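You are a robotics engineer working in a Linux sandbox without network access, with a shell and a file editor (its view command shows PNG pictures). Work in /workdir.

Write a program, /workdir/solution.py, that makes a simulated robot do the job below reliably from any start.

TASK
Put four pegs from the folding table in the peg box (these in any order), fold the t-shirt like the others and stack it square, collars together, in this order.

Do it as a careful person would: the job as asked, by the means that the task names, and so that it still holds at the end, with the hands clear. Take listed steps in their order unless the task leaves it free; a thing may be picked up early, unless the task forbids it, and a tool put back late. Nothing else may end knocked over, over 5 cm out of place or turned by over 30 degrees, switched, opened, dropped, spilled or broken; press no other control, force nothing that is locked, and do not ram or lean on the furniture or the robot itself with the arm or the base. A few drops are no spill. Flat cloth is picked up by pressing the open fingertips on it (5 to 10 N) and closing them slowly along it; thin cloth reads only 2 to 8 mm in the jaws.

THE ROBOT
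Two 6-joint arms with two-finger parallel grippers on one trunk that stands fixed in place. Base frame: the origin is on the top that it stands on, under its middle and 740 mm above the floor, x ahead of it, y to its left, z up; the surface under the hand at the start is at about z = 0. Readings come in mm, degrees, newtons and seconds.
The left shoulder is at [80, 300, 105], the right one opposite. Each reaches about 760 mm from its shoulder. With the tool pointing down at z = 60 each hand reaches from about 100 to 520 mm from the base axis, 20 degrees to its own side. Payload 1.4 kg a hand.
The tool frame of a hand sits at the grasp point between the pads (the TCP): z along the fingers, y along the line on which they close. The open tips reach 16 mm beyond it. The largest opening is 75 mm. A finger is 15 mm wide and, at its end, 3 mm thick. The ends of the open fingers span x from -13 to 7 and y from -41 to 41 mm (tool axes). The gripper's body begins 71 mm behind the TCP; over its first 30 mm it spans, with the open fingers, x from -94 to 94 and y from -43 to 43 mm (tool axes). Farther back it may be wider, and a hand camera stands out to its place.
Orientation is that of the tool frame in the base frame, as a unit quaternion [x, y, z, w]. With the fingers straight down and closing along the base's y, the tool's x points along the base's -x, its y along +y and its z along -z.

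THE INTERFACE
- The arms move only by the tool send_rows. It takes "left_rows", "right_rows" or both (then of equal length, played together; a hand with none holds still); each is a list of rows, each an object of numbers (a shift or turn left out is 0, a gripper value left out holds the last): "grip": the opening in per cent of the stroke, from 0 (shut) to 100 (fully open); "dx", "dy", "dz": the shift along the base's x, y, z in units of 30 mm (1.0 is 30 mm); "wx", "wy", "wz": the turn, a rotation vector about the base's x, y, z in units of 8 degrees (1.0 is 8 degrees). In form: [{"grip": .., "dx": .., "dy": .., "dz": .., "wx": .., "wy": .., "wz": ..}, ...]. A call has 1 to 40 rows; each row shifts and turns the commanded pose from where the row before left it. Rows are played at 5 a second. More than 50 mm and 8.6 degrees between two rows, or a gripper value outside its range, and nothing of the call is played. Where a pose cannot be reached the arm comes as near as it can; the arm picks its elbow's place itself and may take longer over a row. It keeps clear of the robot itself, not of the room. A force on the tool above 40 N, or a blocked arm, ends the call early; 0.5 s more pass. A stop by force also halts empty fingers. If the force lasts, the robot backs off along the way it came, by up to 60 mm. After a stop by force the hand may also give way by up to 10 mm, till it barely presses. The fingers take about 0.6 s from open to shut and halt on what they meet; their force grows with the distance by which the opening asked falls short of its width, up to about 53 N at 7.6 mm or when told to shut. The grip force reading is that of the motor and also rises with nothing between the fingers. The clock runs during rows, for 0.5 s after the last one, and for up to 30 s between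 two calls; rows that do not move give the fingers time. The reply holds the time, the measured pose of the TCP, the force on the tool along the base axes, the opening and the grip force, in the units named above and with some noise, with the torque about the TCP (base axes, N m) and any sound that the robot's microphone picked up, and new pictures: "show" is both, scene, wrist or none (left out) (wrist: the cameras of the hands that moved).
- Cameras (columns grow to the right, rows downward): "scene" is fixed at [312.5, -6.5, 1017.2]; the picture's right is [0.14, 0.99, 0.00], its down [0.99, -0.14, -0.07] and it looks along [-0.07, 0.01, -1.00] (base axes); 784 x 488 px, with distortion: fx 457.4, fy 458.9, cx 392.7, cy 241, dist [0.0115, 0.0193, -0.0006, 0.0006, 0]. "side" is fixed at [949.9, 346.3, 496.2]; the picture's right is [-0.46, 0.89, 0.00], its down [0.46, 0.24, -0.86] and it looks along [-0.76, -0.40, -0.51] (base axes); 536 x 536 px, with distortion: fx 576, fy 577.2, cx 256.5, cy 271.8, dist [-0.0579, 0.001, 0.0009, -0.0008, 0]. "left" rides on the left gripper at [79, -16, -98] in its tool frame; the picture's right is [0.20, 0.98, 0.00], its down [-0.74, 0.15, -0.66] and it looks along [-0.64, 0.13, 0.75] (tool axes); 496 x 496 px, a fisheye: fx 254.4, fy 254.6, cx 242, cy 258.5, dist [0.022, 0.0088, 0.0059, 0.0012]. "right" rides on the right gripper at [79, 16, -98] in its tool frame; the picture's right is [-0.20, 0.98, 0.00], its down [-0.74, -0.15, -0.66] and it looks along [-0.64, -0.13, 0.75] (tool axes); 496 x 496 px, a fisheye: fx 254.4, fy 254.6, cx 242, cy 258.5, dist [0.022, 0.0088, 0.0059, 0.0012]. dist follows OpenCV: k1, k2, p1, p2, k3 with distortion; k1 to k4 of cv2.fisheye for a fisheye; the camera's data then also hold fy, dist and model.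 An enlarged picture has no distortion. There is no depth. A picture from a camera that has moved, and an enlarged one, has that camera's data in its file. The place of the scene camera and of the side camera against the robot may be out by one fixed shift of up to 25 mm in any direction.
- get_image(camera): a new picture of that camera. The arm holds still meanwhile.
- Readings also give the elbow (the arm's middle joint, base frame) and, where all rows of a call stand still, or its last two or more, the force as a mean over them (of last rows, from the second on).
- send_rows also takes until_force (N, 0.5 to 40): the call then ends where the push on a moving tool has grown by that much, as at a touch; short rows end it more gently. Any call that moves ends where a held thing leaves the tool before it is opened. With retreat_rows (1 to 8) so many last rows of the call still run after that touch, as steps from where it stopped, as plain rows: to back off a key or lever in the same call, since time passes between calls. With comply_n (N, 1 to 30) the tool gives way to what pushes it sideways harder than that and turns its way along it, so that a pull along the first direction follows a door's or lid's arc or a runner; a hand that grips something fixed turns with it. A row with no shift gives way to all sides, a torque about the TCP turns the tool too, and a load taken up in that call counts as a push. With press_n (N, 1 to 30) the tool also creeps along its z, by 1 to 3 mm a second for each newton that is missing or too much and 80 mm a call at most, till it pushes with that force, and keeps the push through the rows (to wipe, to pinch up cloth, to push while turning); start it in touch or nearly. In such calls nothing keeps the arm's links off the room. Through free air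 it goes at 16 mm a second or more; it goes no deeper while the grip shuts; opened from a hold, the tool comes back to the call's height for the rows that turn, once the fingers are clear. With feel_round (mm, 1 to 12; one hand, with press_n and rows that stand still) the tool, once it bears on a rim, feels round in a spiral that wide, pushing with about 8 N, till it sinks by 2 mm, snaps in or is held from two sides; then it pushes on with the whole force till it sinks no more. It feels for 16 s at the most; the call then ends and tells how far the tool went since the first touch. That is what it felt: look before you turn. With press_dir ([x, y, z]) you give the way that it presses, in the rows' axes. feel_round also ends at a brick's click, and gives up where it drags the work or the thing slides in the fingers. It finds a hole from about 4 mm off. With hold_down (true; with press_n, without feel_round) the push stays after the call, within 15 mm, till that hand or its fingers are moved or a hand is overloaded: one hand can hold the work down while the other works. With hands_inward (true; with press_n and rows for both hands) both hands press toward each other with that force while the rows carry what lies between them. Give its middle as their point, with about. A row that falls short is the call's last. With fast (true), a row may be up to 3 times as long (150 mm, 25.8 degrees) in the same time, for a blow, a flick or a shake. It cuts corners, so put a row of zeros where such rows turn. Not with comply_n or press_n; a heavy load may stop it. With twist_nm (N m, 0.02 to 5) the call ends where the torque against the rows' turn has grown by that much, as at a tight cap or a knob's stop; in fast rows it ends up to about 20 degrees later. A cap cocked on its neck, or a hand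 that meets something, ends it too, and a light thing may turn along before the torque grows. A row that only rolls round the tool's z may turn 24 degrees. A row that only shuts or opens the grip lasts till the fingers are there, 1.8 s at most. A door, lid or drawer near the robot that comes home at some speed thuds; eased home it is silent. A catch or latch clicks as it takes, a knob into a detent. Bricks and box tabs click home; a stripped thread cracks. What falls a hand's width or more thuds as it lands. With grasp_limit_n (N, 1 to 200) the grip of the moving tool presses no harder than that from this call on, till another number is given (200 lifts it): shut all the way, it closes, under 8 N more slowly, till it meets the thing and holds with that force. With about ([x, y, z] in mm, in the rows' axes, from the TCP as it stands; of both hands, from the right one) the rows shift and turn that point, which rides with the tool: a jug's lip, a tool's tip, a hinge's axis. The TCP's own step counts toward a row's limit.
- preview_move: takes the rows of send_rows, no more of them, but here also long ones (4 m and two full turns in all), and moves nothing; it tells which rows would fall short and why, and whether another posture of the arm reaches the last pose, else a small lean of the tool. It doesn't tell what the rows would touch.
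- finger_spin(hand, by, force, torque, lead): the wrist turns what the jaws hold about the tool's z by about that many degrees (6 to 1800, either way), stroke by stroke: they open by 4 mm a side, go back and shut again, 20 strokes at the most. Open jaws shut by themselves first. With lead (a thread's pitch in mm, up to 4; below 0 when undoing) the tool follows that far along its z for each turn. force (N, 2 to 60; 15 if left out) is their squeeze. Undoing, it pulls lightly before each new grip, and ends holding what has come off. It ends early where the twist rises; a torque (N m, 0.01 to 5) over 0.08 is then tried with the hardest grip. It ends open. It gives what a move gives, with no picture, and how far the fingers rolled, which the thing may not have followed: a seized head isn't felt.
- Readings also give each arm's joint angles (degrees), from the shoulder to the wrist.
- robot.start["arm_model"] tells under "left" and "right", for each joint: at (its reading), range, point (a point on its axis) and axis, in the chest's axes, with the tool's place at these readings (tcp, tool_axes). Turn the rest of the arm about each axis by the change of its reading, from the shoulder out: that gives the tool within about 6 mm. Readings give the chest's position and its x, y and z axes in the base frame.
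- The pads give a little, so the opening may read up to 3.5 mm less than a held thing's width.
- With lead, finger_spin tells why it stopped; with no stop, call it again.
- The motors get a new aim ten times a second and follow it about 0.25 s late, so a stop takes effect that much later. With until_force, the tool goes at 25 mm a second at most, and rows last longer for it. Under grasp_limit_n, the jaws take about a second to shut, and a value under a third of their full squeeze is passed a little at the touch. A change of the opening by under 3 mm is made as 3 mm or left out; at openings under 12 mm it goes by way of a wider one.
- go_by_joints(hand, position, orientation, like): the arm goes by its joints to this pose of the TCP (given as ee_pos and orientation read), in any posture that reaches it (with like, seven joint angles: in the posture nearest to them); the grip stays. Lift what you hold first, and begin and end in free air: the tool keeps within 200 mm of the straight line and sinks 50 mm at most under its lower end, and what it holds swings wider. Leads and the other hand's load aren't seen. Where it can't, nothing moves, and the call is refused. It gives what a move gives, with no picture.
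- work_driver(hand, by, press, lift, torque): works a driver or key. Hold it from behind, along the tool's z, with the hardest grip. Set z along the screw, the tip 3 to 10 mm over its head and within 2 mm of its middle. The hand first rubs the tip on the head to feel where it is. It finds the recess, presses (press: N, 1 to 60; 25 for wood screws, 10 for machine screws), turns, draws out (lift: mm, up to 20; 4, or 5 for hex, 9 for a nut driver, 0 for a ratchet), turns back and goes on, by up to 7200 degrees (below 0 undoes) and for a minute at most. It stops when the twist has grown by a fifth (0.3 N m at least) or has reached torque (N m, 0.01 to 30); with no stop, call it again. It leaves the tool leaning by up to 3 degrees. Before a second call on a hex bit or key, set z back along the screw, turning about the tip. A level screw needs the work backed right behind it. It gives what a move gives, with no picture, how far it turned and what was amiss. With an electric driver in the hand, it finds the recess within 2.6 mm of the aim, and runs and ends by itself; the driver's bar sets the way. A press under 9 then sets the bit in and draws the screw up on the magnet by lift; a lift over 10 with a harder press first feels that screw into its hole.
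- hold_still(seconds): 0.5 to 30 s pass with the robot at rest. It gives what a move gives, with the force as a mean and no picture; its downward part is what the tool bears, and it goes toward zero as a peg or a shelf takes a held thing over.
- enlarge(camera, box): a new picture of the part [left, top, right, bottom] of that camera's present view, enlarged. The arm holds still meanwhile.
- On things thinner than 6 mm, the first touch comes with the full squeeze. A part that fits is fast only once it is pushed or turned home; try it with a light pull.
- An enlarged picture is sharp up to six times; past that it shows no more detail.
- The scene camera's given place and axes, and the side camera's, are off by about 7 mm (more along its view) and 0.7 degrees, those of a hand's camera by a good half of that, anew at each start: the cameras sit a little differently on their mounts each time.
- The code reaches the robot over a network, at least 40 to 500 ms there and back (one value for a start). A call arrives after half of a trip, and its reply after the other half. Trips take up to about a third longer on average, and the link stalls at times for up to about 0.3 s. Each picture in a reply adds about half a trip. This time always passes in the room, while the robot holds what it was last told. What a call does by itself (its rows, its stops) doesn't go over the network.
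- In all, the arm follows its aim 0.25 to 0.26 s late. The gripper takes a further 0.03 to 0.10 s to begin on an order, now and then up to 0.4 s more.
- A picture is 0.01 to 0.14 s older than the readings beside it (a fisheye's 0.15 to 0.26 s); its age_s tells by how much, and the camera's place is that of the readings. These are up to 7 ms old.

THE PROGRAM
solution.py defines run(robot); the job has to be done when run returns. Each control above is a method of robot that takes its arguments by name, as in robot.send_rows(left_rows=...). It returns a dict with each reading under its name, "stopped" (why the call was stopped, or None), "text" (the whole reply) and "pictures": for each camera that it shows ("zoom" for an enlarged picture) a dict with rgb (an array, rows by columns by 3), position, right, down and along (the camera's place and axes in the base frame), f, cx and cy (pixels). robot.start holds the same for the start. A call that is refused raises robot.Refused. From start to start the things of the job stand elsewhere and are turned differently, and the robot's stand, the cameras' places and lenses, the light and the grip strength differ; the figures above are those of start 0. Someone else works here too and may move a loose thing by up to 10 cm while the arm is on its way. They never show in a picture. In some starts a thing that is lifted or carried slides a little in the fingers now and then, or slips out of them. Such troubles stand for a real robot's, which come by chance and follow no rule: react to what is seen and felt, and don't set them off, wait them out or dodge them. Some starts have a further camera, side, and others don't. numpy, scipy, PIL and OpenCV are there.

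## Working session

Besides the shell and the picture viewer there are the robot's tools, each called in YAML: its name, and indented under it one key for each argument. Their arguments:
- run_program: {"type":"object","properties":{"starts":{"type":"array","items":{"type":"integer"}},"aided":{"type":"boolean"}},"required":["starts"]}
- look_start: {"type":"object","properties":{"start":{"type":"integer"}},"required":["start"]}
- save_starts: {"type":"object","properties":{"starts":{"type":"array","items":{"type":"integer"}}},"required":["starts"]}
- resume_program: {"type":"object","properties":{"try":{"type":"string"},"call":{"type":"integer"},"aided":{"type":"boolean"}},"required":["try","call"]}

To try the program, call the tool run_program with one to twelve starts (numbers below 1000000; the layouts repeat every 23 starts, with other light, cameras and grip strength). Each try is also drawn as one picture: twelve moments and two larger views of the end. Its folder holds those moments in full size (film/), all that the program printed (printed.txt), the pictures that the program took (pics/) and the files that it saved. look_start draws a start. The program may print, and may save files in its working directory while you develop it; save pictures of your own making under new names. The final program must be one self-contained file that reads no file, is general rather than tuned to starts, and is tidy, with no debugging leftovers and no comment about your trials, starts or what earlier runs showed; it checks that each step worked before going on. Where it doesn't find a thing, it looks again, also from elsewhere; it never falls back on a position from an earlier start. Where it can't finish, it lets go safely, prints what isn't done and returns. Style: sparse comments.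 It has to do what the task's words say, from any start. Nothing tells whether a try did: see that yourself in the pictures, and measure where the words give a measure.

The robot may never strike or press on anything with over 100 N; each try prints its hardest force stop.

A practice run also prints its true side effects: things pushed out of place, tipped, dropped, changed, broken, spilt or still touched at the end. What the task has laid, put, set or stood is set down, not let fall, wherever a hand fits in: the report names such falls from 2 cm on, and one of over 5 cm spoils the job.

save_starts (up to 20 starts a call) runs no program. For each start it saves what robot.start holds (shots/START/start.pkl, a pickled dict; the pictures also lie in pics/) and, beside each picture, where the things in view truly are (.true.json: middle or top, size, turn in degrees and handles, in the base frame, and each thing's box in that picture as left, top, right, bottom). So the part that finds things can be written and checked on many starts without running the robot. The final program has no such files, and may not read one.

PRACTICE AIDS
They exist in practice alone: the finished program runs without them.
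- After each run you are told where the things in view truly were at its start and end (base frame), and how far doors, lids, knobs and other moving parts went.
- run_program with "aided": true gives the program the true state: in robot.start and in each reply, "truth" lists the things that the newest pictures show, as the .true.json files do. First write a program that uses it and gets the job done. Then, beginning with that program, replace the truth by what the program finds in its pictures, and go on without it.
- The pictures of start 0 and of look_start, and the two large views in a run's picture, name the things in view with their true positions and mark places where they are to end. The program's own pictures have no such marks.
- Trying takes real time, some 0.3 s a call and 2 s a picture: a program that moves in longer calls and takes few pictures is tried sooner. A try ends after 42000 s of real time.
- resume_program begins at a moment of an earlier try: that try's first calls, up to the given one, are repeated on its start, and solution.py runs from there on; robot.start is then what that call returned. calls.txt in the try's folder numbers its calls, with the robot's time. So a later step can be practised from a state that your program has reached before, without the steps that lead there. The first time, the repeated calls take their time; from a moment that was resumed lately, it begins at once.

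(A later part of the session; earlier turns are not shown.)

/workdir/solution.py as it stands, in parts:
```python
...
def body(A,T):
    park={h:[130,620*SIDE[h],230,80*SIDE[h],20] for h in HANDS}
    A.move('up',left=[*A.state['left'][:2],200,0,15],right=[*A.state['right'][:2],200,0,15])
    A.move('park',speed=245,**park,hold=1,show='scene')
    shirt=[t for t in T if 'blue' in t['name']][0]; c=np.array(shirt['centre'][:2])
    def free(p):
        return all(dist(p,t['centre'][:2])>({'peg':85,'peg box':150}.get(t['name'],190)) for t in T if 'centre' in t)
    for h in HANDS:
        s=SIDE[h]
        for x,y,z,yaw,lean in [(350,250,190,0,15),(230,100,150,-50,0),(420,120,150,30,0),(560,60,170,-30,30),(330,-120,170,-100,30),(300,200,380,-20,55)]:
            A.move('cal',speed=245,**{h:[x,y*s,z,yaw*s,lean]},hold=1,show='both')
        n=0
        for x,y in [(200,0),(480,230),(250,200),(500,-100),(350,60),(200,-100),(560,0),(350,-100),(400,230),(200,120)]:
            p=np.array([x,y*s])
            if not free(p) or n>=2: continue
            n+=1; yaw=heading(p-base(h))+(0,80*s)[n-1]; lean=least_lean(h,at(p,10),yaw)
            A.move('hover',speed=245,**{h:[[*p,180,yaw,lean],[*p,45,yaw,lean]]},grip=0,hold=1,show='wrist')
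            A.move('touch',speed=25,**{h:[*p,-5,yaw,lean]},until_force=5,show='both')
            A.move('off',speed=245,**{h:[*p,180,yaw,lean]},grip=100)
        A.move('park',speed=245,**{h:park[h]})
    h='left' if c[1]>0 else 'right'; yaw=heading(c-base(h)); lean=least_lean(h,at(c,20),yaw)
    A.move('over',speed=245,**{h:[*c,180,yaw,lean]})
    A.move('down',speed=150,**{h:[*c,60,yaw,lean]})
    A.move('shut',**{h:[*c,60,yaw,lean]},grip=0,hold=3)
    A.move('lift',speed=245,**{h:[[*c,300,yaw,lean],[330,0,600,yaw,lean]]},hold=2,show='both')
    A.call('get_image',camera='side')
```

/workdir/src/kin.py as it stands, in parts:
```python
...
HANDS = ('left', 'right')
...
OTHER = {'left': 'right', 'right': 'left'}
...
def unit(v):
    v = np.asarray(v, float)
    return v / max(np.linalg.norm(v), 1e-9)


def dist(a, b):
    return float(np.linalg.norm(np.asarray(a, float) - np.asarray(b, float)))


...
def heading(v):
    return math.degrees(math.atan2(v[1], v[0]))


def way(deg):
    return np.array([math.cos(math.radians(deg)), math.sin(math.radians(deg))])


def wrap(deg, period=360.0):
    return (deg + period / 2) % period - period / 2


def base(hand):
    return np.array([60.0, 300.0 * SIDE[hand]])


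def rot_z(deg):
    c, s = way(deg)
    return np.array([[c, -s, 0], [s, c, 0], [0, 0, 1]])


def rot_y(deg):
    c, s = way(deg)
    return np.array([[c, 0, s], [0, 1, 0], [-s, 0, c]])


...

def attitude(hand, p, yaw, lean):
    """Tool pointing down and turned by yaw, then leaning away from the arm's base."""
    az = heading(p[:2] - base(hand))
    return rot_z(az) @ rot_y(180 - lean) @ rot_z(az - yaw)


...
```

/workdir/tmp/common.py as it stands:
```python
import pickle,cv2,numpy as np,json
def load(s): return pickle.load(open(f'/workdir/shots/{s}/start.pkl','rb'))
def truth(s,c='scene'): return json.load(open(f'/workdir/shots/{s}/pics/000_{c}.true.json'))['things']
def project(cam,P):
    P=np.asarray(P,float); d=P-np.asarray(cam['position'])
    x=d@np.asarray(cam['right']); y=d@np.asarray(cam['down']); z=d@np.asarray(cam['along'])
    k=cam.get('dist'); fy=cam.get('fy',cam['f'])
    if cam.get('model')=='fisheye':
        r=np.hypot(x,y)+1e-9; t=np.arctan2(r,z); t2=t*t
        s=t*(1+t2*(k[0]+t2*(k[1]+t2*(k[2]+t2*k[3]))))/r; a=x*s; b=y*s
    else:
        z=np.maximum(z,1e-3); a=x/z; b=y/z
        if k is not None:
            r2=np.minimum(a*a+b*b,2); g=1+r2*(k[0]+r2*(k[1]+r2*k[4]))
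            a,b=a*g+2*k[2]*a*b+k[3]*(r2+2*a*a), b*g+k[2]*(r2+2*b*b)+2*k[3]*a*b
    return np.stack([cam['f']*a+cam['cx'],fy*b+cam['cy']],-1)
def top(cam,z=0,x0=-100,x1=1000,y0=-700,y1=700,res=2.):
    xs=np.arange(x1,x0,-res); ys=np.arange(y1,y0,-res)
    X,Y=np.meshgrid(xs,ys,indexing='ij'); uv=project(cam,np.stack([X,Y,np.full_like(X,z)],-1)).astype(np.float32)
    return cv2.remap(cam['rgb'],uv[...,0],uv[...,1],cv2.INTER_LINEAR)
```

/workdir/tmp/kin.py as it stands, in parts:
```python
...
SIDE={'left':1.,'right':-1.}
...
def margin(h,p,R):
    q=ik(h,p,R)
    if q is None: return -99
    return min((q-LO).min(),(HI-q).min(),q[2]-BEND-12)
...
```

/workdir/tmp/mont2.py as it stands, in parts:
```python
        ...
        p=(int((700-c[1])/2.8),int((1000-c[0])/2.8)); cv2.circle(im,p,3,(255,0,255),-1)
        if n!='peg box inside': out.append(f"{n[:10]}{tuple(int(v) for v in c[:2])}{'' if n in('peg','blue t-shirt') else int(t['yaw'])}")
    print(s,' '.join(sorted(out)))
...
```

View /workdir/tmp/a.png

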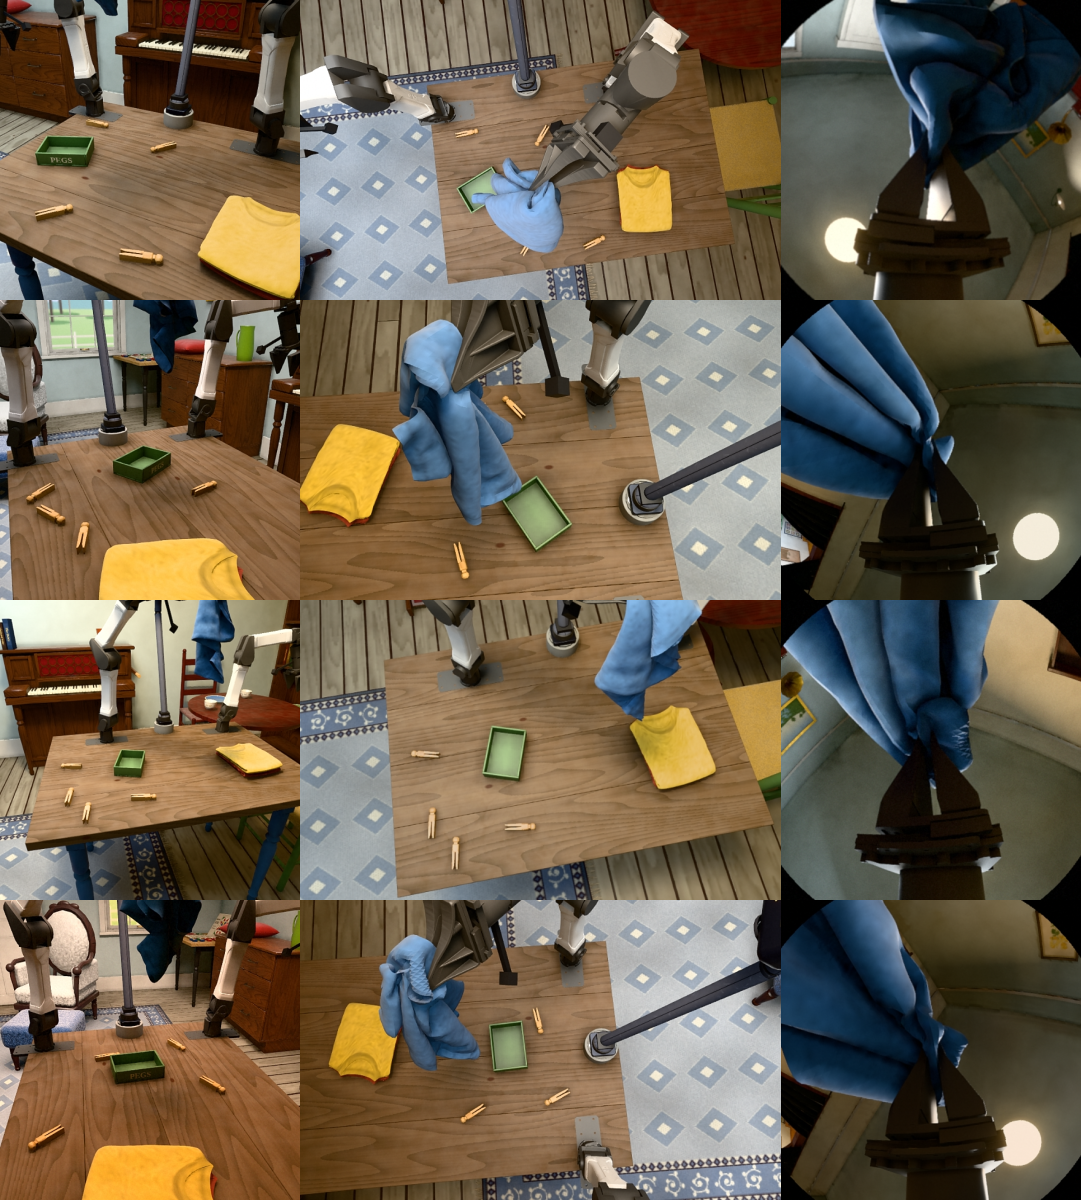

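```bash
cd /workdir; cat > tmp/cal1.py <<'E'
import sys; sys.path.insert(0,'tmp'); sys.path.insert(0,'src')
from common import *
from kin import *
exec(open('src/kin.py').read())
def rays(cam,uv):
    uv=np.asarray(uv,float); a=(uv[:,0]-cam['cx'])/cam['f']; b=(uv[:,1]-cam['cy'])/cam.get('fy',cam['f']); k=cam.get('dist')
    if cam.get('model')=='fisheye':
        r=np.hypot(a,b)+1e-9; t=r.copy()
        for _ in range(8): t2=t*t; t=r/(1+t2*(k[0]+t2*(k[1]+t2*(k[2]+t2*k[3]))))
        v=np.stack([a/r*np.sin(t),b/r*np.sin(t),np.cos(t)],1)
    else:
        if k is not None:
            ab=cv2.undistortPoints(np.stack([a,b],1)[:,None],np.eye(3),np.array(k,float))[:,0]; a,b=ab.T
        v=np.stack([a,b,np.ones_like(a)],1); v/=np.linalg.norm(v,axis=1)[:,None]
    return v
def axes(cam): return np.stack([cam['right'],cam['down'],cam['along']],1)
def flat(im):
    g=np.log(im.astype(np.float32).sum(2)+20); return cv2.GaussianBlur(g,(0,0),0.8)-cv2.GaussianBlur(g,(0,0),5)
X0,X1,Y0,Y1,RES=-100,1000,-700,700,2.
def toxy(rc): return np.stack([X1-rc[:,0]*RES,Y1-rc[:,1]*RES],1)
def wood(im):
    f=cv2.GaussianBlur(im,(0,0),2).astype(np.float32)+3; r,g,b=f[...,0],f[...,1],f[...,2]
    return ((r/g>1.12)&(r/g<2.0)&(g/b>1.05)&(r>30))
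def register(cam,M,Mw,verbose=False):
    cam=dict(cam); p0=np.array(cam['position']); R0=axes(cam)
    x=np.zeros(6)
    for it,S in enumerate((30,6,3)):
        im=top(cam); F=flat(im); ok=wood(im)
        xs=np.arange(X1,X0,-RES); ys=np.arange(Y1,Y0,-RES)
        near=np.hypot(xs[:,None]-cam['position'][0],ys[None]-cam['position'][1])<1.4*cam['position'][2]
        ok&=near; ok=cv2.erode(ok.astype(np.uint8),np.ones((5,5)))>0; F=F*ok
        A=[];B=[];W=[]; n=20
        for r in range(n+S,F.shape[0]-n-S,14):
            for c in range(n+S,F.shape[1]-n-S,14):
                if ok[r-n:r+n,c-n:c+n].mean()<0.7 or Mw[r-n:r+n,c-n:c+n].mean()<0.6: continue
                s=cv2.matchTemplate(M[r-n-S:r+n+S,c-n-S:c+n+S],F[r-n:r+n,c-n:c+n],cv2.TM_CCOEFF_NORMED)
                i,j=np.unravel_index(s.argmax(),s.shape)
                if s[i,j]<0.45 or not(0<i<2*S and 0<j<2*S): continue
                H=-np.array([[s[i+1,j]+s[i-1,j]-2*s[i,j],(s[i+1,j+1]+s[i-1,j-1]-s[i+1,j-1]-s[i-1,j+1])/4],[0,s[i,j+1]+s[i,j-1]-2*s[i,j]]]); H[1,0]=H[0,1]
                if np.linalg.det(H)<=0: continue
                d=np.linalg.solve(H,[(s[i+1,j]-s[i-1,j])/2,(s[i,j+1]-s[i,j-1])/2])
                if np.abs(d).max()>1.5: continue
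                A.append((r,c));B.append((r+i-S+d[0],c+j-S+d[1]));W.append(np.linalg.cholesky(H/np.trace(H)).T)
        if len(A)<8: return None
        A=toxy(np.array(A));B=toxy(np.array(B));W=np.array(W)
        v=(np.c_[A,np.zeros(len(A))]-cam['position'])@axes(cam)
        def res(x):
            R=Rot.from_rotvec(x[3:],degrees=True).as_matrix()@R0; p=p0+x[:3]; d=v@R.T
            return np.r_[np.einsum('nij,nj->ni',W,(p[:2]-d[:,:2]*p[2]/d[:,2:]-B)).ravel(),x[:3]/30,x[3:]/5]
        if it==0: x[:2]=np.median(B-A,0)
        for fs in ((10,3) if it==0 else (1.,)): x=optimize.least_squares(res,x,loss='cauchy',f_scale=fs).x
        R=Rot.from_rotvec(x[3:],degrees=True).as_matrix()@R0
        cam.update(position=p0+x[:3],right=R[:,0],down=R[:,1],along=R[:,2])
    e=np.abs(res(x)[:-6]); return x,len(A),np.median(e)
if __name__=='__main__':
  out={}
  for s in map(int,sys.argv[1:]):
    start,log=pickle.load(open(f'runs/004_start{s}/log.pkl','rb'))
    sc=[r for n,t,c,r in log if t=='park' and r.get('pictures')][0]['pictures']['scene']
    im=top(sc); Mw=cv2.erode(wood(im).astype(np.uint8),np.ones((5,5)))>0; M=flat(im)*Mw
    print('start',s)
    for n,t,c,r in log:
        for h in HANDS:
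            if t in('cal','hover') and h in (r.get('pictures') or {}):
                cam=r['pictures'][h]; o=register(cam,M,Mw)
                p=np.array(r[h+'_ee_pos'])
                if o is None: print(h,t,p,'fail'); continue
                x,k,e=o; dR=Rot.from_rotvec(x[3:],degrees=True).as_matrix(); tcp=cam['position']+x[:3]+dR@(p-cam['position'])
                R=Rot.from_quat(r[h+'_orientation']).as_matrix()
                out.setdefault(s,[]).append((h,t,p,R,tcp,dR,k,e,r[h+'_joint angles']))
                print(h[0],t[0],p.round().astype(int),'dtcp',(tcp-p).round(1),'drot',x[3:].round(1),'tool',(R.T@x[3:]).round(1),k,round(e,2))
  pickle.dump(out,open('tmp/cal1.pkl','wb'))
E
time python3 tmp/cal1.py 2 6 11 13
```

```text
start 2
l c [347 250 190] dtcp [-7.4  8.  -1.8] drot [ 0.  -1.4 -0.6] tool [ 0.1 -1.3  0.6] 52 0.54
l c [231 100 148] dtcp [3.5 6.3 2. ] drot [ 2.3  2.3 -0.4] tool [0.3 3.2 0.4] 77 0.25
l c [418 121 151] dtcp [ 0.5 -3.7 -1.6] drot [ 3.5  0.9 -0.4] tool [-3.4 -0.9  0.8] 69 0.31
l c [559  61 173] dtcp [ 5.9  1.7 -9.6] drot [ 2.9  0.6 -0.4] tool [-1.5  1.9  1.8] 26 0.25
l c [ 330 -120  168] dtcp [ 6.9 14.  -5.6] drot [-0.8  2.  -1.2] tool [ 2.  -1.4 -0. ] 60 0.34
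l c [303 201 379] dtcp [-3.6 -5.8 -8.1] drot [ 2.3 -0.9  0.7] tool [-2.  -0.   1.6] 53 0.42
l h [199   0  48] dtcp [-4.6 11.2 -1. ] drot [ 0.9 -1.1 -0.9] tool [-1.4  0.3  0.9] 32 0.09
l h [200 120  46] dtcp [-7.1  5.7  0.1] drot [ 0.8 -0.5 -1. ] tool [-0.5 -0.8  1. ] 37 0.08
r c [ 352 -251  192] dtcp [-12.5  -3.9   3.6] drot [-1.5 -1.6 -0.1] tool [ 1.5 -1.6 -0.3] 84 0.54
r c [232 -99 152] dtcp [-4.8 -0.4  7. ] drot [-0.2 -0.4  0.2] tool [ 0.4 -0.1 -0.2] 112 0.1
r c [ 420 -123  152] dtcp [ 0.9 -3.1  6.8] drot [0.8 1.9 0.5] tool [ 0.3  2.1 -0.3] 121 0.27
r c [560 -61 173] dtcp [-0.4 -4.6 -1.3] drot [-1.8 -0.9  0.3] tool [ 1.4  0.  -1.5] 22 0.36
r c [331 119 172] dtcp [-0.4  1.9  5.7] drot [-1.3 -0.9  0.2] tool [ 0.4  1.2 -0.9] 39 0.11
r c [ 301 -199  381] dtcp [-11.9 -18.6   3.7] drot [ 0.1 -0.9  1.3] tool [-1.  -0.9 -1. ] 44 0.17
r h [199   2  49] dtcp [-3.2  2.4  3.4] drot [-0.4 -0.8  0.6] tool [ 0.8  0.  -0.6] 35 0.12
r h [201 101  48] dtcp [-6.1  4.3  2.6] drot [-0.1 -0.8  0.3] tool [-0.1 -0.8 -0.3] 38 0.12
start 6
l c [348 250 192] dtcp [-22.6  32.7 -18.6] drot [ 3.4 -0.  -0.5] tool [-3.2  0.   1.3] 49 0.49
l c [229  98 150] dtcp [ -5.5  37.3 -17.7] drot [-4.8  0.4  1.6] tool [ 3.4 -3.4 -1.6] 21 0.26
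l c [417 122 152] dtcp [-19.8  34.5  -0.7] drot [-3.3 -2.2 -0.2] tool [ 4.  -0.2 -0.1] 44 0.45
l c [557  62 172] dtcp [-2.  16.5  4.3] drot [ 0.9 -0.6  0.2] tool [-1.  -0.   0.5] 22 0.06
l c [ 328 -119  169] dtcp [-3.8 10.1  6.3] drot [ 1.8 -1.   0.6] tool [-0.7  2.   0.4] 34 0.17
l c [300 200 379] dtcp [-14.5  10.4  11.3] drot [ 1.9 -0.9  1.3] tool [-2.2 -0.2  1. ] 53 0.14
l h [ 201 -102   50] dtcp [-6.4 11.5 -0.1] drot [ 1.1 -1.9 -0.1] tool [-2.2  0.4  0.1] 27 0.09
l h [562  -2  48] dtcp [-7.8 13.6 -3. ] drot [ 1.9 -1.   0.6] tool [-0.6 -2.1  0.3] 20 0.17
r c [ 352 -250  188] dtcp [-5.7  8.5  8.9] drot [ 0.7 -1.2  2.5] tool [-1.3 -1.1 -2.3] 68 0.47
r c [230 -99 147] dtcp [-7.2 17.   6. ] drot [ 0.9 -1.1  2.1] tool [ 0.3 -1.4 -2.1] 77 0.08
r c [ 418 -121  151] dtcp [-4.9 10.7  6.1] drot [-0.2 -1.1  2.1] tool [-0.5 -0.8 -2.2] 59 0.12
r c [559 -61 173] dtcp [-3.6  9.6  7.9] drot [-0.9 -1.5  1.3] tool [ 0.4 -0.9 -1.9] 21 0.08
r c [329 120 168] dtcp [-24.1  39.8 -12. ] drot [-6.9 -2.7  0.1] tool [ 0.8  6.7 -3.1] 18 0.35
r c [ 302 -198  374] dtcp [-11.2   0.5   8.7] drot [-0.5 -2.   2. ] tool [-1.  -1.6 -2.2] 44 0.17
r h [202  98  44] dtcp [-9.4 22.3  0.8] drot [ 0.3 -0.5  2.2] tool [ 0.4 -0.5 -2.2] 29 0.08
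r h [558   1  53] dtcp [-3.  10.1  3.9] drot [-0.6 -1.4  1.6] tool [-0.7 -0.7 -2. ] 24 0.09
start 11
l c [349 249 188] dtcp [  9.8 -16.    9. ] drot [-0.8 -4.5  0.3] tool [ 0.8 -4.6 -0.3] 78 0.17
l c [228 101 150] dtcp [ 10.8 -24.7   3.5] drot [-2.9 -3.   0.6] tool [-0.5 -4.1 -0.6] 100 0.12
l c [418 121 151] dtcp [ 11.6 -23.8   7.6] drot [-1.5 -3.9  0.3] tool [ 3.2 -2.6 -0.3] 86 0.11
l c [556  60 174] dtcp [ 35.2 -36.1   7. ] drot [4.9 4.1 0.6] tool [-2.   6.   1.1] 18 0.48
l c [ 329 -120  171] dtcp [ 22.  -26.2   0.6] drot [-4.  -0.6 -1.4] tool [-1.  -4.2  0.4] 40 0.16
left cal [299.8 203.5 377.5] fail
l h [477 232  48] dtcp [ 12.2 -13.6   3. ] drot [-1.7 -7.1 -0.6] tool [ 0.4 -7.3  0.6] 37 0.31
l h [250 200  47] dtcp [ 16.3 -25.2   5.1] drot [-0.3 -2.7  1.6] tool [ 2.4 -1.4 -1.6] 42 0.25
r c [ 350 -253  191] dtcp [ 31.4 -14.8   3.3] drot [-4.2  1.5 -1.7] tool [4.5 1.5 0.6] 48 0.34
r c [ 233 -101  149] dtcp [ 18.  -18.8   3. ] drot [-0.3 -3.4  0.1] tool [ 2.8 -2.  -0.1] 76 0.14
r c [ 419 -122  151] dtcp [ 14.6 -16.    1.6] drot [-1.8 -2.5  0.1] tool [ 0.3 -3.  -0.5] 65 0.07
r c [562 -65 173] dtcp [ 22.6 -22.   11.9] drot [-0.5  5.  -1.4] tool [-0.9  4.7  2.1] 19 0.13
r c [332 117 171] dtcp [ 19.8 -14.    3.4] drot [ 0.3 -2.5 -0.6] tool [ 2.6  0.1 -0.5] 65 0.09
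r c [ 302 -203  380] dtcp [ 78.5 -56.4  32.8] drot [2.8 7.1 0.8] tool [-3.5  5.7  3.8] 19 0.49
r h [ 253 -202   45] dtcp [ 16.2 -22.6   2.8] drot [-1.  -4.7  1.3] tool [ 3.1 -3.7 -1.3] 30 0.31
start 13
l c [350 249 192] dtcp [  0.5   7.6 -24.8] drot [3.  7.4 1.6] tool [-3.4  7.3 -1.1] 27 0.74
l c [230  99 151] dtcp [-21.3  43.6  -5.5] drot [-4.8  2.1  0.8] tool [ 4.7 -2.4 -0.8] 31 0.27
l c [418 122 151] dtcp [ -9.7  24.5 -11.6] drot [-3.2  6.2 -0.1] tool [-0.3  6.9 -0.7] 74 0.33
l c [559  60 170] dtcp [ -1.7  36.1 -25.9] drot [-4.2  9.  -9.1] tool [12.1  5.5  2.4] 8 0.25
l c [ 328 -119  168] dtcp [-17.7  28.  -10.7] drot [ 3.9  1.8 -1.1] tool [2.9 3.1 1.3] 28 0.06
left cal [302.8 200.2 379.5] fail
l h [198   0  48] dtcp [-17.4  24.5   1. ] drot [ 3.4  1.7 -0.8] tool [0.1 3.8 0.8] 47 0.06
l h [ 199 -100   50] dtcp [-9.4 20.9 -2.6] drot [ 3.6  1.8 -0.8] tool [-3.8  1.2  0.8] 37 0.08
r c [ 351 -251  193] dtcp [-23.1  10.7   3.6] drot [-1.   0.1  2.7] tool [ 0.3  0.2 -2.9] 74 0.26
r c [ 230 -101  154] dtcp [-15.5   5.9   4.9] drot [-0.6  0.5  2.9] tool [ 0.   0.8 -2.9] 120 0.09
r c [ 420 -122  154] dtcp [-23.   10.    4.5] drot [-1.   0.3  3.3] tool [ 0.7  0.1 -3.4] 65 0.18
r c [560 -61 174] dtcp [-18.3   2.7  -1.1] drot [-2.8  0.2  2.9] tool [ 0.   1.4 -3.7] 10 0.59
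r c [331 120 169] dtcp [-16.2  16.6  -4.7] drot [-9.  -1.2  5.7] tool [-3.   6.7 -7.8] 34 0.71
r c [ 303 -199  382] dtcp [-25.6  12.5  -2. ] drot [-3.6 -0.4  2.1] tool [ 0.3  1.  -4. ] 53 0.18
r h [203   0  50] dtcp [-12.7   4.4   2.4] drot [-1.3  0.1  3.1] tool [ 0.4  1.2 -3.1] 46 0.11
right hover [498.9  98.4  46.5] fail
real	0m14.866s
user	0m12.912s
sys	0m2.009s
```

```bash
cd /workdir; python3 - <<'E'
s=open('src/kin.py').read()
s=s[:s.index('def attitude')]
s+='''def attitude(w):
    """Rotation of a waypoint [x, y, z, yaw, lean x, lean y]; the jaws close across the yaw."""
    a = math.hypot(w[4], w[5])
    toward = math.degrees(math.atan2(w[5], w[4])) if a > 1e-6 else 0.0
    return rot_z(toward) @ rot_y(180 - a) @ rot_z(toward - w[3])


def waypoint(p, z=None, yaw=0.0, lean=(0.0, 0.0)):
    return np.array([p[0], p[1], p[2] if z is None else z, yaw, lean[0], lean[1]], float)


def fitted(hand, w, room=4.0, most=140):
    """The waypoint, leaned outward just as far as the arm needs; None if out of reach."""
    out = unit(w[:2] - base(hand))
    for extra in range(0, most, 2):
        v = np.array(w, float)
        v[4:] += out * extra
        if margin(hand, v[:3], attitude(v)) > room:
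            return v
    return None


def radial(hand, p):
    return heading(np.asarray(p[:2]) - base(hand))


def yaw_across(hand, p, closing, prefer=0.0):
    """The yaw, near the arm's own direction, with which the jaws close along a heading."""
    az = radial(hand, p) + prefer
    return az + wrap(closing + 90 - az, 180)
'''
open('src/kin.py','w').write(s)
E
cat > src/motion.py <<'E'


class Arms:
    """Plays waypoint paths as rows and keeps track of the commanded poses."""

    def __init__(self, robot):
        self.robot = robot
        self.last = robot.start
        self.aim = {}
        for hand in HANDS:
            self.aim[hand] = np.zeros(6)
            self.sync(hand)

    def call(self, name, **args):
        reply = getattr(self.robot, name)(**args)
        if 'left_ee_pos' in reply:
            self.last = reply
        return reply

    def pos(self, hand):
        return np.array(self.last[hand + '_ee_pos'], float)

    def rot(self, hand):
        return Rot.from_quat(self.last[hand + '_orientation']).as_matrix()

    def width(self, hand):
        return float(self.last[hand + '_width'])

    def sync(self, hand):
        R = self.rot(hand)
        lean = math.degrees(math.acos(max(-1.0, min(1.0, -R[2, 2])))) * unit(R[:2, 2])
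        flat = attitude([0, 0, 0, 0, *lean]).T @ R
        az = radial(hand, self.pos(hand))
        self.aim[hand] = waypoint(self.pos(hand), None, az + wrap(-heading(flat[:, 0]) - az), lean)

    def move(self, paths, speed=245.0, grips=None, rest=0, **options):
        """Paths of equal length per hand; grips lists openings in mm, spread over the rows."""
        fast = speed > 250
        step, turn = speed / 5, 8.4 * max(1.0, speed / 250)
        knots = {}
        for hand, path in paths.items():
            path = [np.asarray(w, float) for w in np.atleast_2d(path)]
            knots[hand] = [self.aim[hand]] + [self.within(hand, w) for w in path]
        track = {hand: [k[0]] for hand, k in knots.items()}
        for i in range(len(next(iter(knots.values()))) - 1):
            count = max(self.size(k[i], k[i + 1], step, turn) for k in knots.values())
            for j in range(1, count + 1):
                goal = {h: self.within(h, k[i] + (k[i + 1] - k[i]) * j / count, 2.0) for h, k in knots.items()}
                limit = (147.0, 25.0) if fast else (49.5, 8.5)
                parts = max(self.size(track[h][-1], goal[h], *limit) for h in knots)
                for hand in knots:
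                    track[hand] += list(np.linspace(track[hand][-1], goal[hand], parts + 1)[1:])
        rows = {hand: self.rows(t, (grips or {}).get(hand), rest) for hand, t in track.items()}
        total = len(next(iter(rows.values())))
        show = options.pop('show', None)
        if fast:
            options['fast'] = True
        for first in range(0, total, 40):
            if show and first + 40 >= total:
                options['show'] = show
            reply = self.call('send_rows', **{h + '_rows': r[first:first + 40] for h, r in rows.items()}, **options)
            self.short = bool(reply.get('stopped')) or 'approached as far' in reply.get('text', '')
            for hand in rows:
                self.aim[hand] = track[hand][min(first + 40, len(track[hand]) - 1)]
                if self.short or 'press_n' in options or dist(self.pos(hand), self.aim[hand][:3]) > 45:
                    self.sync(hand)
            if self.short:
                break
        return reply

    @staticmethod
    def within(hand, w, room=4.0):
        w = np.array(w, float)
        for _ in range(40):
            v = fitted(hand, w, room)
            if v is not None:
                return v
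            home = np.array([*(base(hand) + 380 * unit(w[:2] - base(hand))), 200.0])
            w[:3] += 10 * unit(home - w[:3])
            w[3] += np.clip(radial(hand, w) - w[3], -2, 2)
        return w

    @staticmethod
    def size(a, b, step, turn):
        angle = math.degrees(Rot.from_matrix(attitude(b) @ attitude(a).T).magnitude())
        return max(1, math.ceil(max(dist(a[:3], b[:3]) / step, angle / turn, abs(b[3] - a[3]) / turn)))

    @staticmethod
    def rows(track, grips, rest):
        rows = []
        for a, b in zip(track, track[1:]):
            shift = (b[:3] - a[:3]) / 30
            spin = Rot.from_matrix(attitude(b) @ attitude(a).T).as_rotvec(degrees=True) / 8
            rows.append(dict(zip(('dx', 'dy', 'dz', 'wx', 'wy', 'wz'), map(float, (*shift, *spin)))))
        if grips is not None:
            grips = np.atleast_1d(grips)
            for i, opening in enumerate(grips):
                if not np.isnan(opening):
                    rows[i * len(rows) // len(grips)]['grip'] = float(np.clip(opening / 0.75, 0, 100))
        return rows + [{'dz': 0.0} for _ in range(rest)]

    def here(self, hand, z=None, shift=(0, 0, 0)):
        w = self.aim[hand].copy()
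        w[:3] += shift
        if z is not None:
            w[2] = z
        return w

    def jaws(self, openings, **options):
        """Steps the openings row by row; the slight creep keeps each row at its usual length."""
        paths = {h: [self.here(h, shift=(0, 0, -0.1 * (i + 1))) for i in range(len(o))] for h, o in openings.items()}
        return self.move(paths, grips=openings, **options)
E
cat > src/devlog.py <<'E'


import pickle
_LOG = []
_T0 = time.time()
_F = []
def note(*a):
    if not _F: _F.append(open('log.txt', 'w'))
    print(*[np.round(x, 1) if isinstance(x, (np.ndarray, float)) else x for x in a], file=_F[0], flush=True)
_call = Arms.call
def _logged(self, name, **kw):
    t = time.time()
    r = _call(self, name, **kw)
    notes = [l[:150] for l in r['text'].split('\n') if not l.startswith(('left_', 'right_', 'chest', 'time', 'left joints', 'right joints', 'taken'))]
    hands = [h for h in HANDS if h + '_rows' in kw]
    st = ' '.join(f"{h[0]}{np.round(r[h+'_ee_pos']).astype(int).tolist()} w{r[h+'_width']} F{np.round(r[h+'_ft_force']).astype(int).tolist()}" for h in hands)
    n = len(kw[hands[0] + '_rows']) if hands else kw.get('camera', '')
    note(f"  #{len(_LOG)+1} t={r.get('time')} +{time.time()-t:.0f}s {name} {n} {st}", *notes)
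    _LOG.append((name, kw, r))
    return r
Arms.call = _logged
def dump(robot):
    with open('log.pkl', 'wb') as f: pickle.dump((robot.start, _LOG), f)
E
python3 - <<'E'
import sys; sys.path.insert(0,'/workdir/tmp')
from common import *
print({s:round(float(load(s)['pictures']['scene']['position'][0]),1) for s in range(40)})
E
```

```text
{0: 312.5, 1: 305.8, 2: 92.1, 3: 434.4, 4: 260.2, 5: 280.7, 6: 669.4, 7: 313.1, 8: 536.9, 9: 352.0, 10: 417.7, 11: 213.4, 12: 231.3, 13: 559.8, 14: 514.7, 15: 160.7, 16: 290.1, 17: 532.1, 18: 312.2, 19: 100.9, 20: 52.2, 21: 249.0, 22: 2.0, 23: -23.7, 24: 331.0, 25: 160.4, 26: 370.0, 27: 156.1, 28: 345.0, 29: 383.3, 30: 268.2, 31: 459.5, 32: 361.0, 33: 445.7, 34: 185.6, 35: 267.4, 36: 584.6, 37: 431.0, 38: 216.0, 39: 123.3}
```

```bash
cd /workdir; cat > src/exp3.py <<'E'

IDS={312.5:0,305.8:1,92.1:2,434.4:3,260.2:4,280.7:5,669.4:6,313.1:7,536.9:8,352.0:9,417.7:10,213.4:11,231.3:12,559.8:13,514.7:14,160.7:15,290.1:16,532.1:17,312.2:18,100.9:19,52.2:20,249.0:21,2.0:22}
ORDER=[0,2,3,5,6,7,9,13,14,16,21,11]
def park(h): return waypoint((130,620*SIDE[h]),230,80*SIDE[h])
def side(h): return waypoint((250,430*SIDE[h]),200,20*SIDE[h])
class X:
    def __init__(s,robot):
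        s.A=Arms(robot); s.T={}; s.see(robot.start)
        s.id=IDS[round(float(robot.start['pictures']['scene']['position'][0]),1)]; k=s.k=ORDER.index(s.id)
        s.opening=(35,55)[k%2]; s.mode=('pos','press')[k//2%2]; s.tangent=k%3!=0; s.shake=k//4>0; s.far=k%4 in (0,3)
        note('variant',s.opening,s.mode,'tangent',s.tangent,'shake',s.shake,'far',s.far)
        s.pegs=[t for t in robot.start['truth'] if t['name']=='peg']
    def see(s,r):
        for t in r.get('truth') or []:
            s.T[t['name']]=t
            if t['name']=='blue t-shirt': note('    shirt',np.array(t['own_corners']).astype(int).tolist(),t['neck'],t['lies_open'])
        return r
    def own(s): return np.array(s.T['blue t-shirt']['own_corners'])
    def mid(s): return np.array(s.T['blue t-shirt']['centre'])
    def do_pegs(s):
        A=s.A; box=s.T['peg box']; bc=np.array(box['centre'][:2]); by=box['yaw']
        A.move({h:A.here(h,170) for h in HANDS}); A.move({h:side(h) for h in HANDS},speed=400)
        for i,p in enumerate(s.pegs):
            c=np.array(p['centre'][:2]); h=min(HANDS,key=lambda h:max(dist(c,base(h)),dist(bc,base(h))-40))
            yaw=yaw_across(h,c,p['yaw']+90); w=fitted(h,waypoint(c,19,yaw))
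            if w is None: note('no reach'); continue
            A.move({h:[A.here(h,170),waypoint(c,150,yaw)]},speed=400,grips={h:40},rest=1)
            A.move({h:[np.r_[c,60,w[3:]],w]},speed=150,rest=1)
            A.jaws({h:[25,0,0,0]})
            lat,z=[(-20,27),(20,27),(-7,37),(7,37)][i]; q=bc+way(by+90)*lat; y2=yaw_across(h,q,by+90); v=A.within(h,waypoint(q,z,y2))
            A.move({h:[np.r_[c,150,w[3:]],waypoint(q,150,y2),np.r_[q,75,v[3:]]]},rest=1)
            A.move({h:v},speed=100,rest=1); A.jaws({h:[24,24]})
            A.move({h:[A.here(h,160),side(h)]},speed=400)
        h='left' if bc[1]>60 else 'right'; goal=np.array([48,128*SIDE[h]]); turn=-wrap(by,180); best=None
        for a,r in ((0,66),(90,46),(180,66),(270,46)):
            p0=bc+way(by+a)*r; p1=goal+way(by+a+turn)*r
            for flip in (-180,0,180):
                y0=yaw_across(h,p0,by+a)+flip; w0=fitted(h,waypoint(p0,41,y0)); w1=fitted(h,waypoint(p1,41,y0+turn))
                if w0 is None or w1 is None or abs(wrap(y0+turn))>100: continue
                cost=np.hypot(*w0[4:])+np.hypot(*w1[4:])-0.1*p1[0]+0.1*abs(y0+turn)
                if best is None or cost<best[0]: best=(cost,w0,w1)
        _,w0,w1=best
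        A.move({h:[np.r_[w0[:2],150,w0[3:]],np.r_[w0[:2],75,w0[3:]]]},grips={h:32},rest=1); A.move({h:w0},speed=100,rest=1); A.jaws({h:[18,0,0,0]})
        pre=w1+[110,0,0,0,0,0]
        A.move({h:[pre,w1]},speed=150,rest=1); A.jaws({h:[28,28]}); A.move({h:[A.here(h,100),A.here(h,150,(100,0,0))]})
        s.see(A.move({g:side(g) for g in HANDS},show='scene'))
    def pinch(s,targets,hold=None):
        A=s.A; W={}
        for h,(p,out) in targets.items():
            W[h]=A.within(h,waypoint(p,10,yaw_across(h,p,out+(90 if s.tangent else 0))))
        A.move({h:[A.here(h,max(A.aim[h][2],140)),np.r_[w[:2],140,w[3:]],np.r_[w[:2],75,w[3:]]] for h,w in W.items()},speed=450,grips={h:s.opening for h in W},rest=1,show='wrist')
        o=[s.opening-9,s.opening*0.5,14,0,0] 
        if s.mode=='pos':
            A.move({h:np.r_[w[:2],6,w[3:]] for h,w in W.items()},speed=130,rest=1)
            A.jaws({h:o for h in W},show='wrist')
        else:
            A.move({h:np.r_[w[:2],20,w[3:]] for h,w in W.items()},speed=130)
            try: A.jaws({h:[np.nan,np.nan]+o for h in W},press_n=7,show='wrist')
            except A.robot.Refused as e:
                note('refused',e)
                for h in W: A.jaws({h:[np.nan,np.nan]+o},press_n=7,show='wrist')
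        A.move({h:A.here(h,90) for h in W})
        ok={h:A.width(h)>0.8 for h in W}; note('pinch',ok); return ok
    def grab(s,which,inset=18):
        A=s.A; todo=dict(which)
        for k in range(3):
            tg={}
            for h,i in todo.items():
                c=s.own()[i][:2]; out=unit(c-s.mid()[:2]); tg[h]=(c-out*(inset+14*k),heading(out))
            ok=s.pinch(tg); todo={h:i for h,i in todo.items() if not ok[h]}
            if not todo: return
            s.see(A.move({h:A.here(h,150) for h in todo},show='both'))
        raise RuntimeError('no grip')
    def jolt(s,hands):
        A=s.A
        A.move({h:[A.here(h,shift=(0,0,d)) for d in (-110,0,-110,0)] for h in hands},speed=700,rest=2)
    def body(s):
        A=s.A; s.do_pegs()
        yc=-170 if s.T['folded yellow t-shirt']['centre'][1]<300 and s.T['folded yellow t-shirt']['centre'][0]<600 else (-60 if s.T['folded yellow t-shirt']['centre'][0]<600 else 0)
        c=s.own()[3]; h='left' if c[1]>yc else 'right'; o=OTHER[h]; g=SIDE[h]
        s.grab({h:3},12)
        top=np.array([330,yc-60*g]); yaw=radial(h,top)
        watch=waypoint((300,yc-400*g),330,80*g,50*way(80*g))
        A.move({h:[A.here(h,330),waypoint(top,640,yaw)],o:[A.here(o),watch]},speed=400,rest=2)
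        if s.shake: s.jolt([h])
        s.see(A.move({g_:A.here(g_) for g_ in HANDS},show='both')); A.call('get_image',camera='side')
        own=s.own(); tail=int(np.argmin(own[:,2])); L=A.pos(h)[2]-own[tail,2]; note('tail',tail,'L',L)
        end=top+[0,250*g]
        s.see(A.move({h:[waypoint(top,min(L+5,660),yaw),waypoint(end,L-220,radial(h,end))]},rest=1,show='both'))
        s.grab({o:tail})
        D=L-70
        A.move({k:[waypoint(A.aim[k],max(A.aim[k][2],300),A.aim[k][3]),waypoint((350,yc+SIDE[k]*D/2),470,radial(k,(350,yc+SIDE[k]*D/2)))] for k in HANDS},speed=300,rest=1)
        for _ in range(3):
            s.see(A.move({k:A.here(k,shift=(0,SIDE[k]*14,0)) for k in HANDS},show='scene'))
        if s.shake: s.jolt(HANDS)
        A.call('get_image',camera='side')
        own=s.own(); low=own[:,2].min(); z=470-low; D=dist(A.pos('left'),A.pos('right')); note('hang',z,'D',D)
        x0,x1=(500,220) if s.far else (220,480)
        P=lambda k,x,z,D=D: waypoint((x,yc+SIDE[k]*D/2),z,0)
        s.see(A.move({k:[P(k,x0,z+20),P(k,x0,z),P(k,x1,max(z-250,130))] for k in HANDS},speed=250,rest=1,show='scene')); A.call('get_image',camera='side')
        A.jaws({o:[40,40,40]})
        s.see(A.move({o:[A.here(o,260,(0,-g*60,0))]},speed=300,show='scene'))
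        s.grab({o:2})
        A.move({k:[waypoint(A.aim[k],max(A.aim[k][2],250),A.aim[k][3]),P(k,350,500,380)] for k in HANDS},speed=300,rest=1)
        try: A.move({k:A.here(k,shift=(0,SIDE[k]*70,0)) for k in HANDS},speed=100,until_force=14)
        except A.robot.Refused as e: note('refused',e)
        if s.shake: s.jolt(HANDS)
        s.see(A.move({k:A.here(k) for k in HANDS},show='both')); A.call('get_image',camera='side')
        own=s.own(); z=500-own[:,2].min(); D=dist(A.pos('left'),A.pos('right')); note('hang',z,'D',D)
        x0,x1=(580,140) if s.far else (170,610)
        s.see(A.move({k:[P(k,x0,z+20,D),P(k,x0,z-15,D),P(k,x1-np.sign(x1-x0)*40,50,D),P(k,x1,24,D)] for k in HANDS},speed=250,rest=1,show='scene'))
        A.jaws({k:[35,35,35] for k in HANDS})
        A.move({k:[A.here(k,170),park(k)] for k in HANDS},speed=450,rest=1)
        r=s.see(A.call('get_image',camera='scene')); A.call('get_image',camera='side')
        cam=r['pictures']['scene']; d=s.mid()-cam['position']; zz=d@cam['along']; u=cam['cx']+cam['f']*(d@cam['right'])/zz; v=cam['cy']+cam['f']*(d@cam['down'])/zz; e=330*cam['f']/zz
        A.call('enlarge',camera='scene',box=[int(max(0,u-e)),int(max(0,v-e)),int(min(783,u+e)),int(min(487,v+e))])
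        d=np.array(s.T['blue t-shirt']['neck'])-cam['position']; zz=d@cam['along']; u=cam['cx']+cam['f']*(d@cam['right'])/zz; v=cam['cy']+cam['f']*(d@cam['down'])/zz; e=100*cam['f']/zz
        A.call('enlarge',camera='scene',box=[int(max(0,u-e)),int(max(0,v-e)),int(min(783,u+e)),int(min(487,v+e))])
def run(robot):
    try: X(robot).body()
    except Exception as e:
        import traceback; note(traceback.format_exc()); print(repr(e)[:100])
    finally: dump(robot)
E
cat src/kin.py src/motion.py src/devlog.py src/exp3.py > solution.py
cat > tmp/dry.py <<'E'
import sys,os; sys.path.insert(0,'/workdir/tmp')
from common import *
import importlib.util
spec=importlib.util.spec_from_file_location('sol','/workdir/solution.py'); S=importlib.util.module_from_spec(spec); spec.loader.exec_module(S)
from scipy.spatial.transform import Rotation as Rot
class Dry:
    class Refused(Exception): pass
    def __init__(s,n):
        s.start=load(n); T={}
        for c in ('scene','side'):
            for t in truth(n,c): T[(t['name'],str(t.get('centre')))]=t
        s.start['truth']=list(T.values()); s.p={h:np.array(s.start[h+'_ee_pos']) for h in S.HANDS}; s.R={h:Rot.from_quat(s.start[h+'_orientation']) for h in S.HANDS}; s.t=0; s.bad=0
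    def rep(s):
        r=dict(s.start); r['text']='time'; r['time']=round(s.t,1)
        for h in S.HANDS: r[h+'_ee_pos']=s.p[h].tolist(); r[h+'_orientation']=s.R[h].as_quat().tolist(); r[h+'_width']=4
        return r
    def send_rows(s,left_rows=None,right_rows=None,fast=False,**k):
        if left_rows and right_rows: assert len(left_rows)==len(right_rows)
        for h,rows in (('left',left_rows),('right',right_rows)):
            for r in rows or []:
                d=30*np.array([r.get(a,0) for a in('dx','dy','dz')]); w=8*np.array([r.get(a,0) for a in('wx','wy','wz')])
                assert np.linalg.norm(d)<=(150 if fast else 50) and np.linalg.norm(w)<=(25.8 if fast else 8.6),(d,w)
                s.p[h]=s.p[h]+d; s.R[h]=Rot.from_rotvec(w,degrees=True)*s.R[h]
                if S.margin(h,s.p[h],s.R[h].as_matrix())<0: s.bad+=1; S.note('BAD',h,s.p[h])
        n=len(left_rows or right_rows); assert n<=40; s.t+=n/5+0.8
        return s.rep()
    def get_image(s,**k): return s.rep()
    enlarge=get_image
os.chdir('/workdir/tmp')
import time
for n in S.ORDER:
    r=Dry(n); t=time.process_time(); S._LOG.clear(); S.run(r); print(n,round(r.t),r.bad,len(S._LOG),round(time.process_time()-t,1))
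E
python3 tmp/dry.py; grep -E 'BAD|Error|no reach' tmp/log.txt | head
```

```text
0 140 0 73 0.2
2 142 7 74 0.2
3 140 0 73 0.2
5 140 0 73 0.2
6 138 1 76 0.2
7 145 7 77 0.2
9 152 7 77 0.2
13 143 1 76 0.2
14 153 0 76 0.2
16 144 7 77 0.2
21 141 0 76 0.2
11 146 0 76 0.2
BAD right [ 203.6 -326.1  450.9]
BAD right [ 203.6 -326.1  450.4]
BAD right [ 203.6 -326.1  449.9]
BAD right [ 203.7 -326.1  449.5]
BAD right [ 203.7 -326.1  449. ]
BAD right [ 203.7 -326.1  448.6]
BAD right [ 203.7 -326.1  448.1]
BAD left [140.4 308.8 195.2]
BAD right [ 203.6 -326.1  450.9]
BAD right [ 203.6 -326.1  450.4]
```

```bash
cd /workdir; sed -i 's/else (220,480)/else (280,520)/; s/else (170,610)/else (275,630)/; s/waypoint((250,430\*SIDE\[h\]),200,20\*SIDE\[h\])/waypoint((290,430*SIDE[h]),190,20*SIDE[h])/' src/exp3.py; cat src/kin.py src/motion.py src/devlog.py src/exp3.py > solution.py; python3 tmp/dry.py | tr '\n' ';'; grep -E 'BAD|Error|no reach' tmp/log.txt | head -5
```

```text
0 140 0 73 0.2;2 137 0 73 0.2;3 140 0 73 0.2;5 140 0 73 0.2;6 138 1 76 0.2;7 140 0 76 0.2;9 147 0 76 0.2;13 143 1 76 0.2;14 153 0 76 0.2;16 139 0 76 0.2;21 142 0 76 0.2;11 146 0 76 0.2;BAD left [140.4 308.8 195.2]
BAD left [140.4 308.8 195.2]
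```

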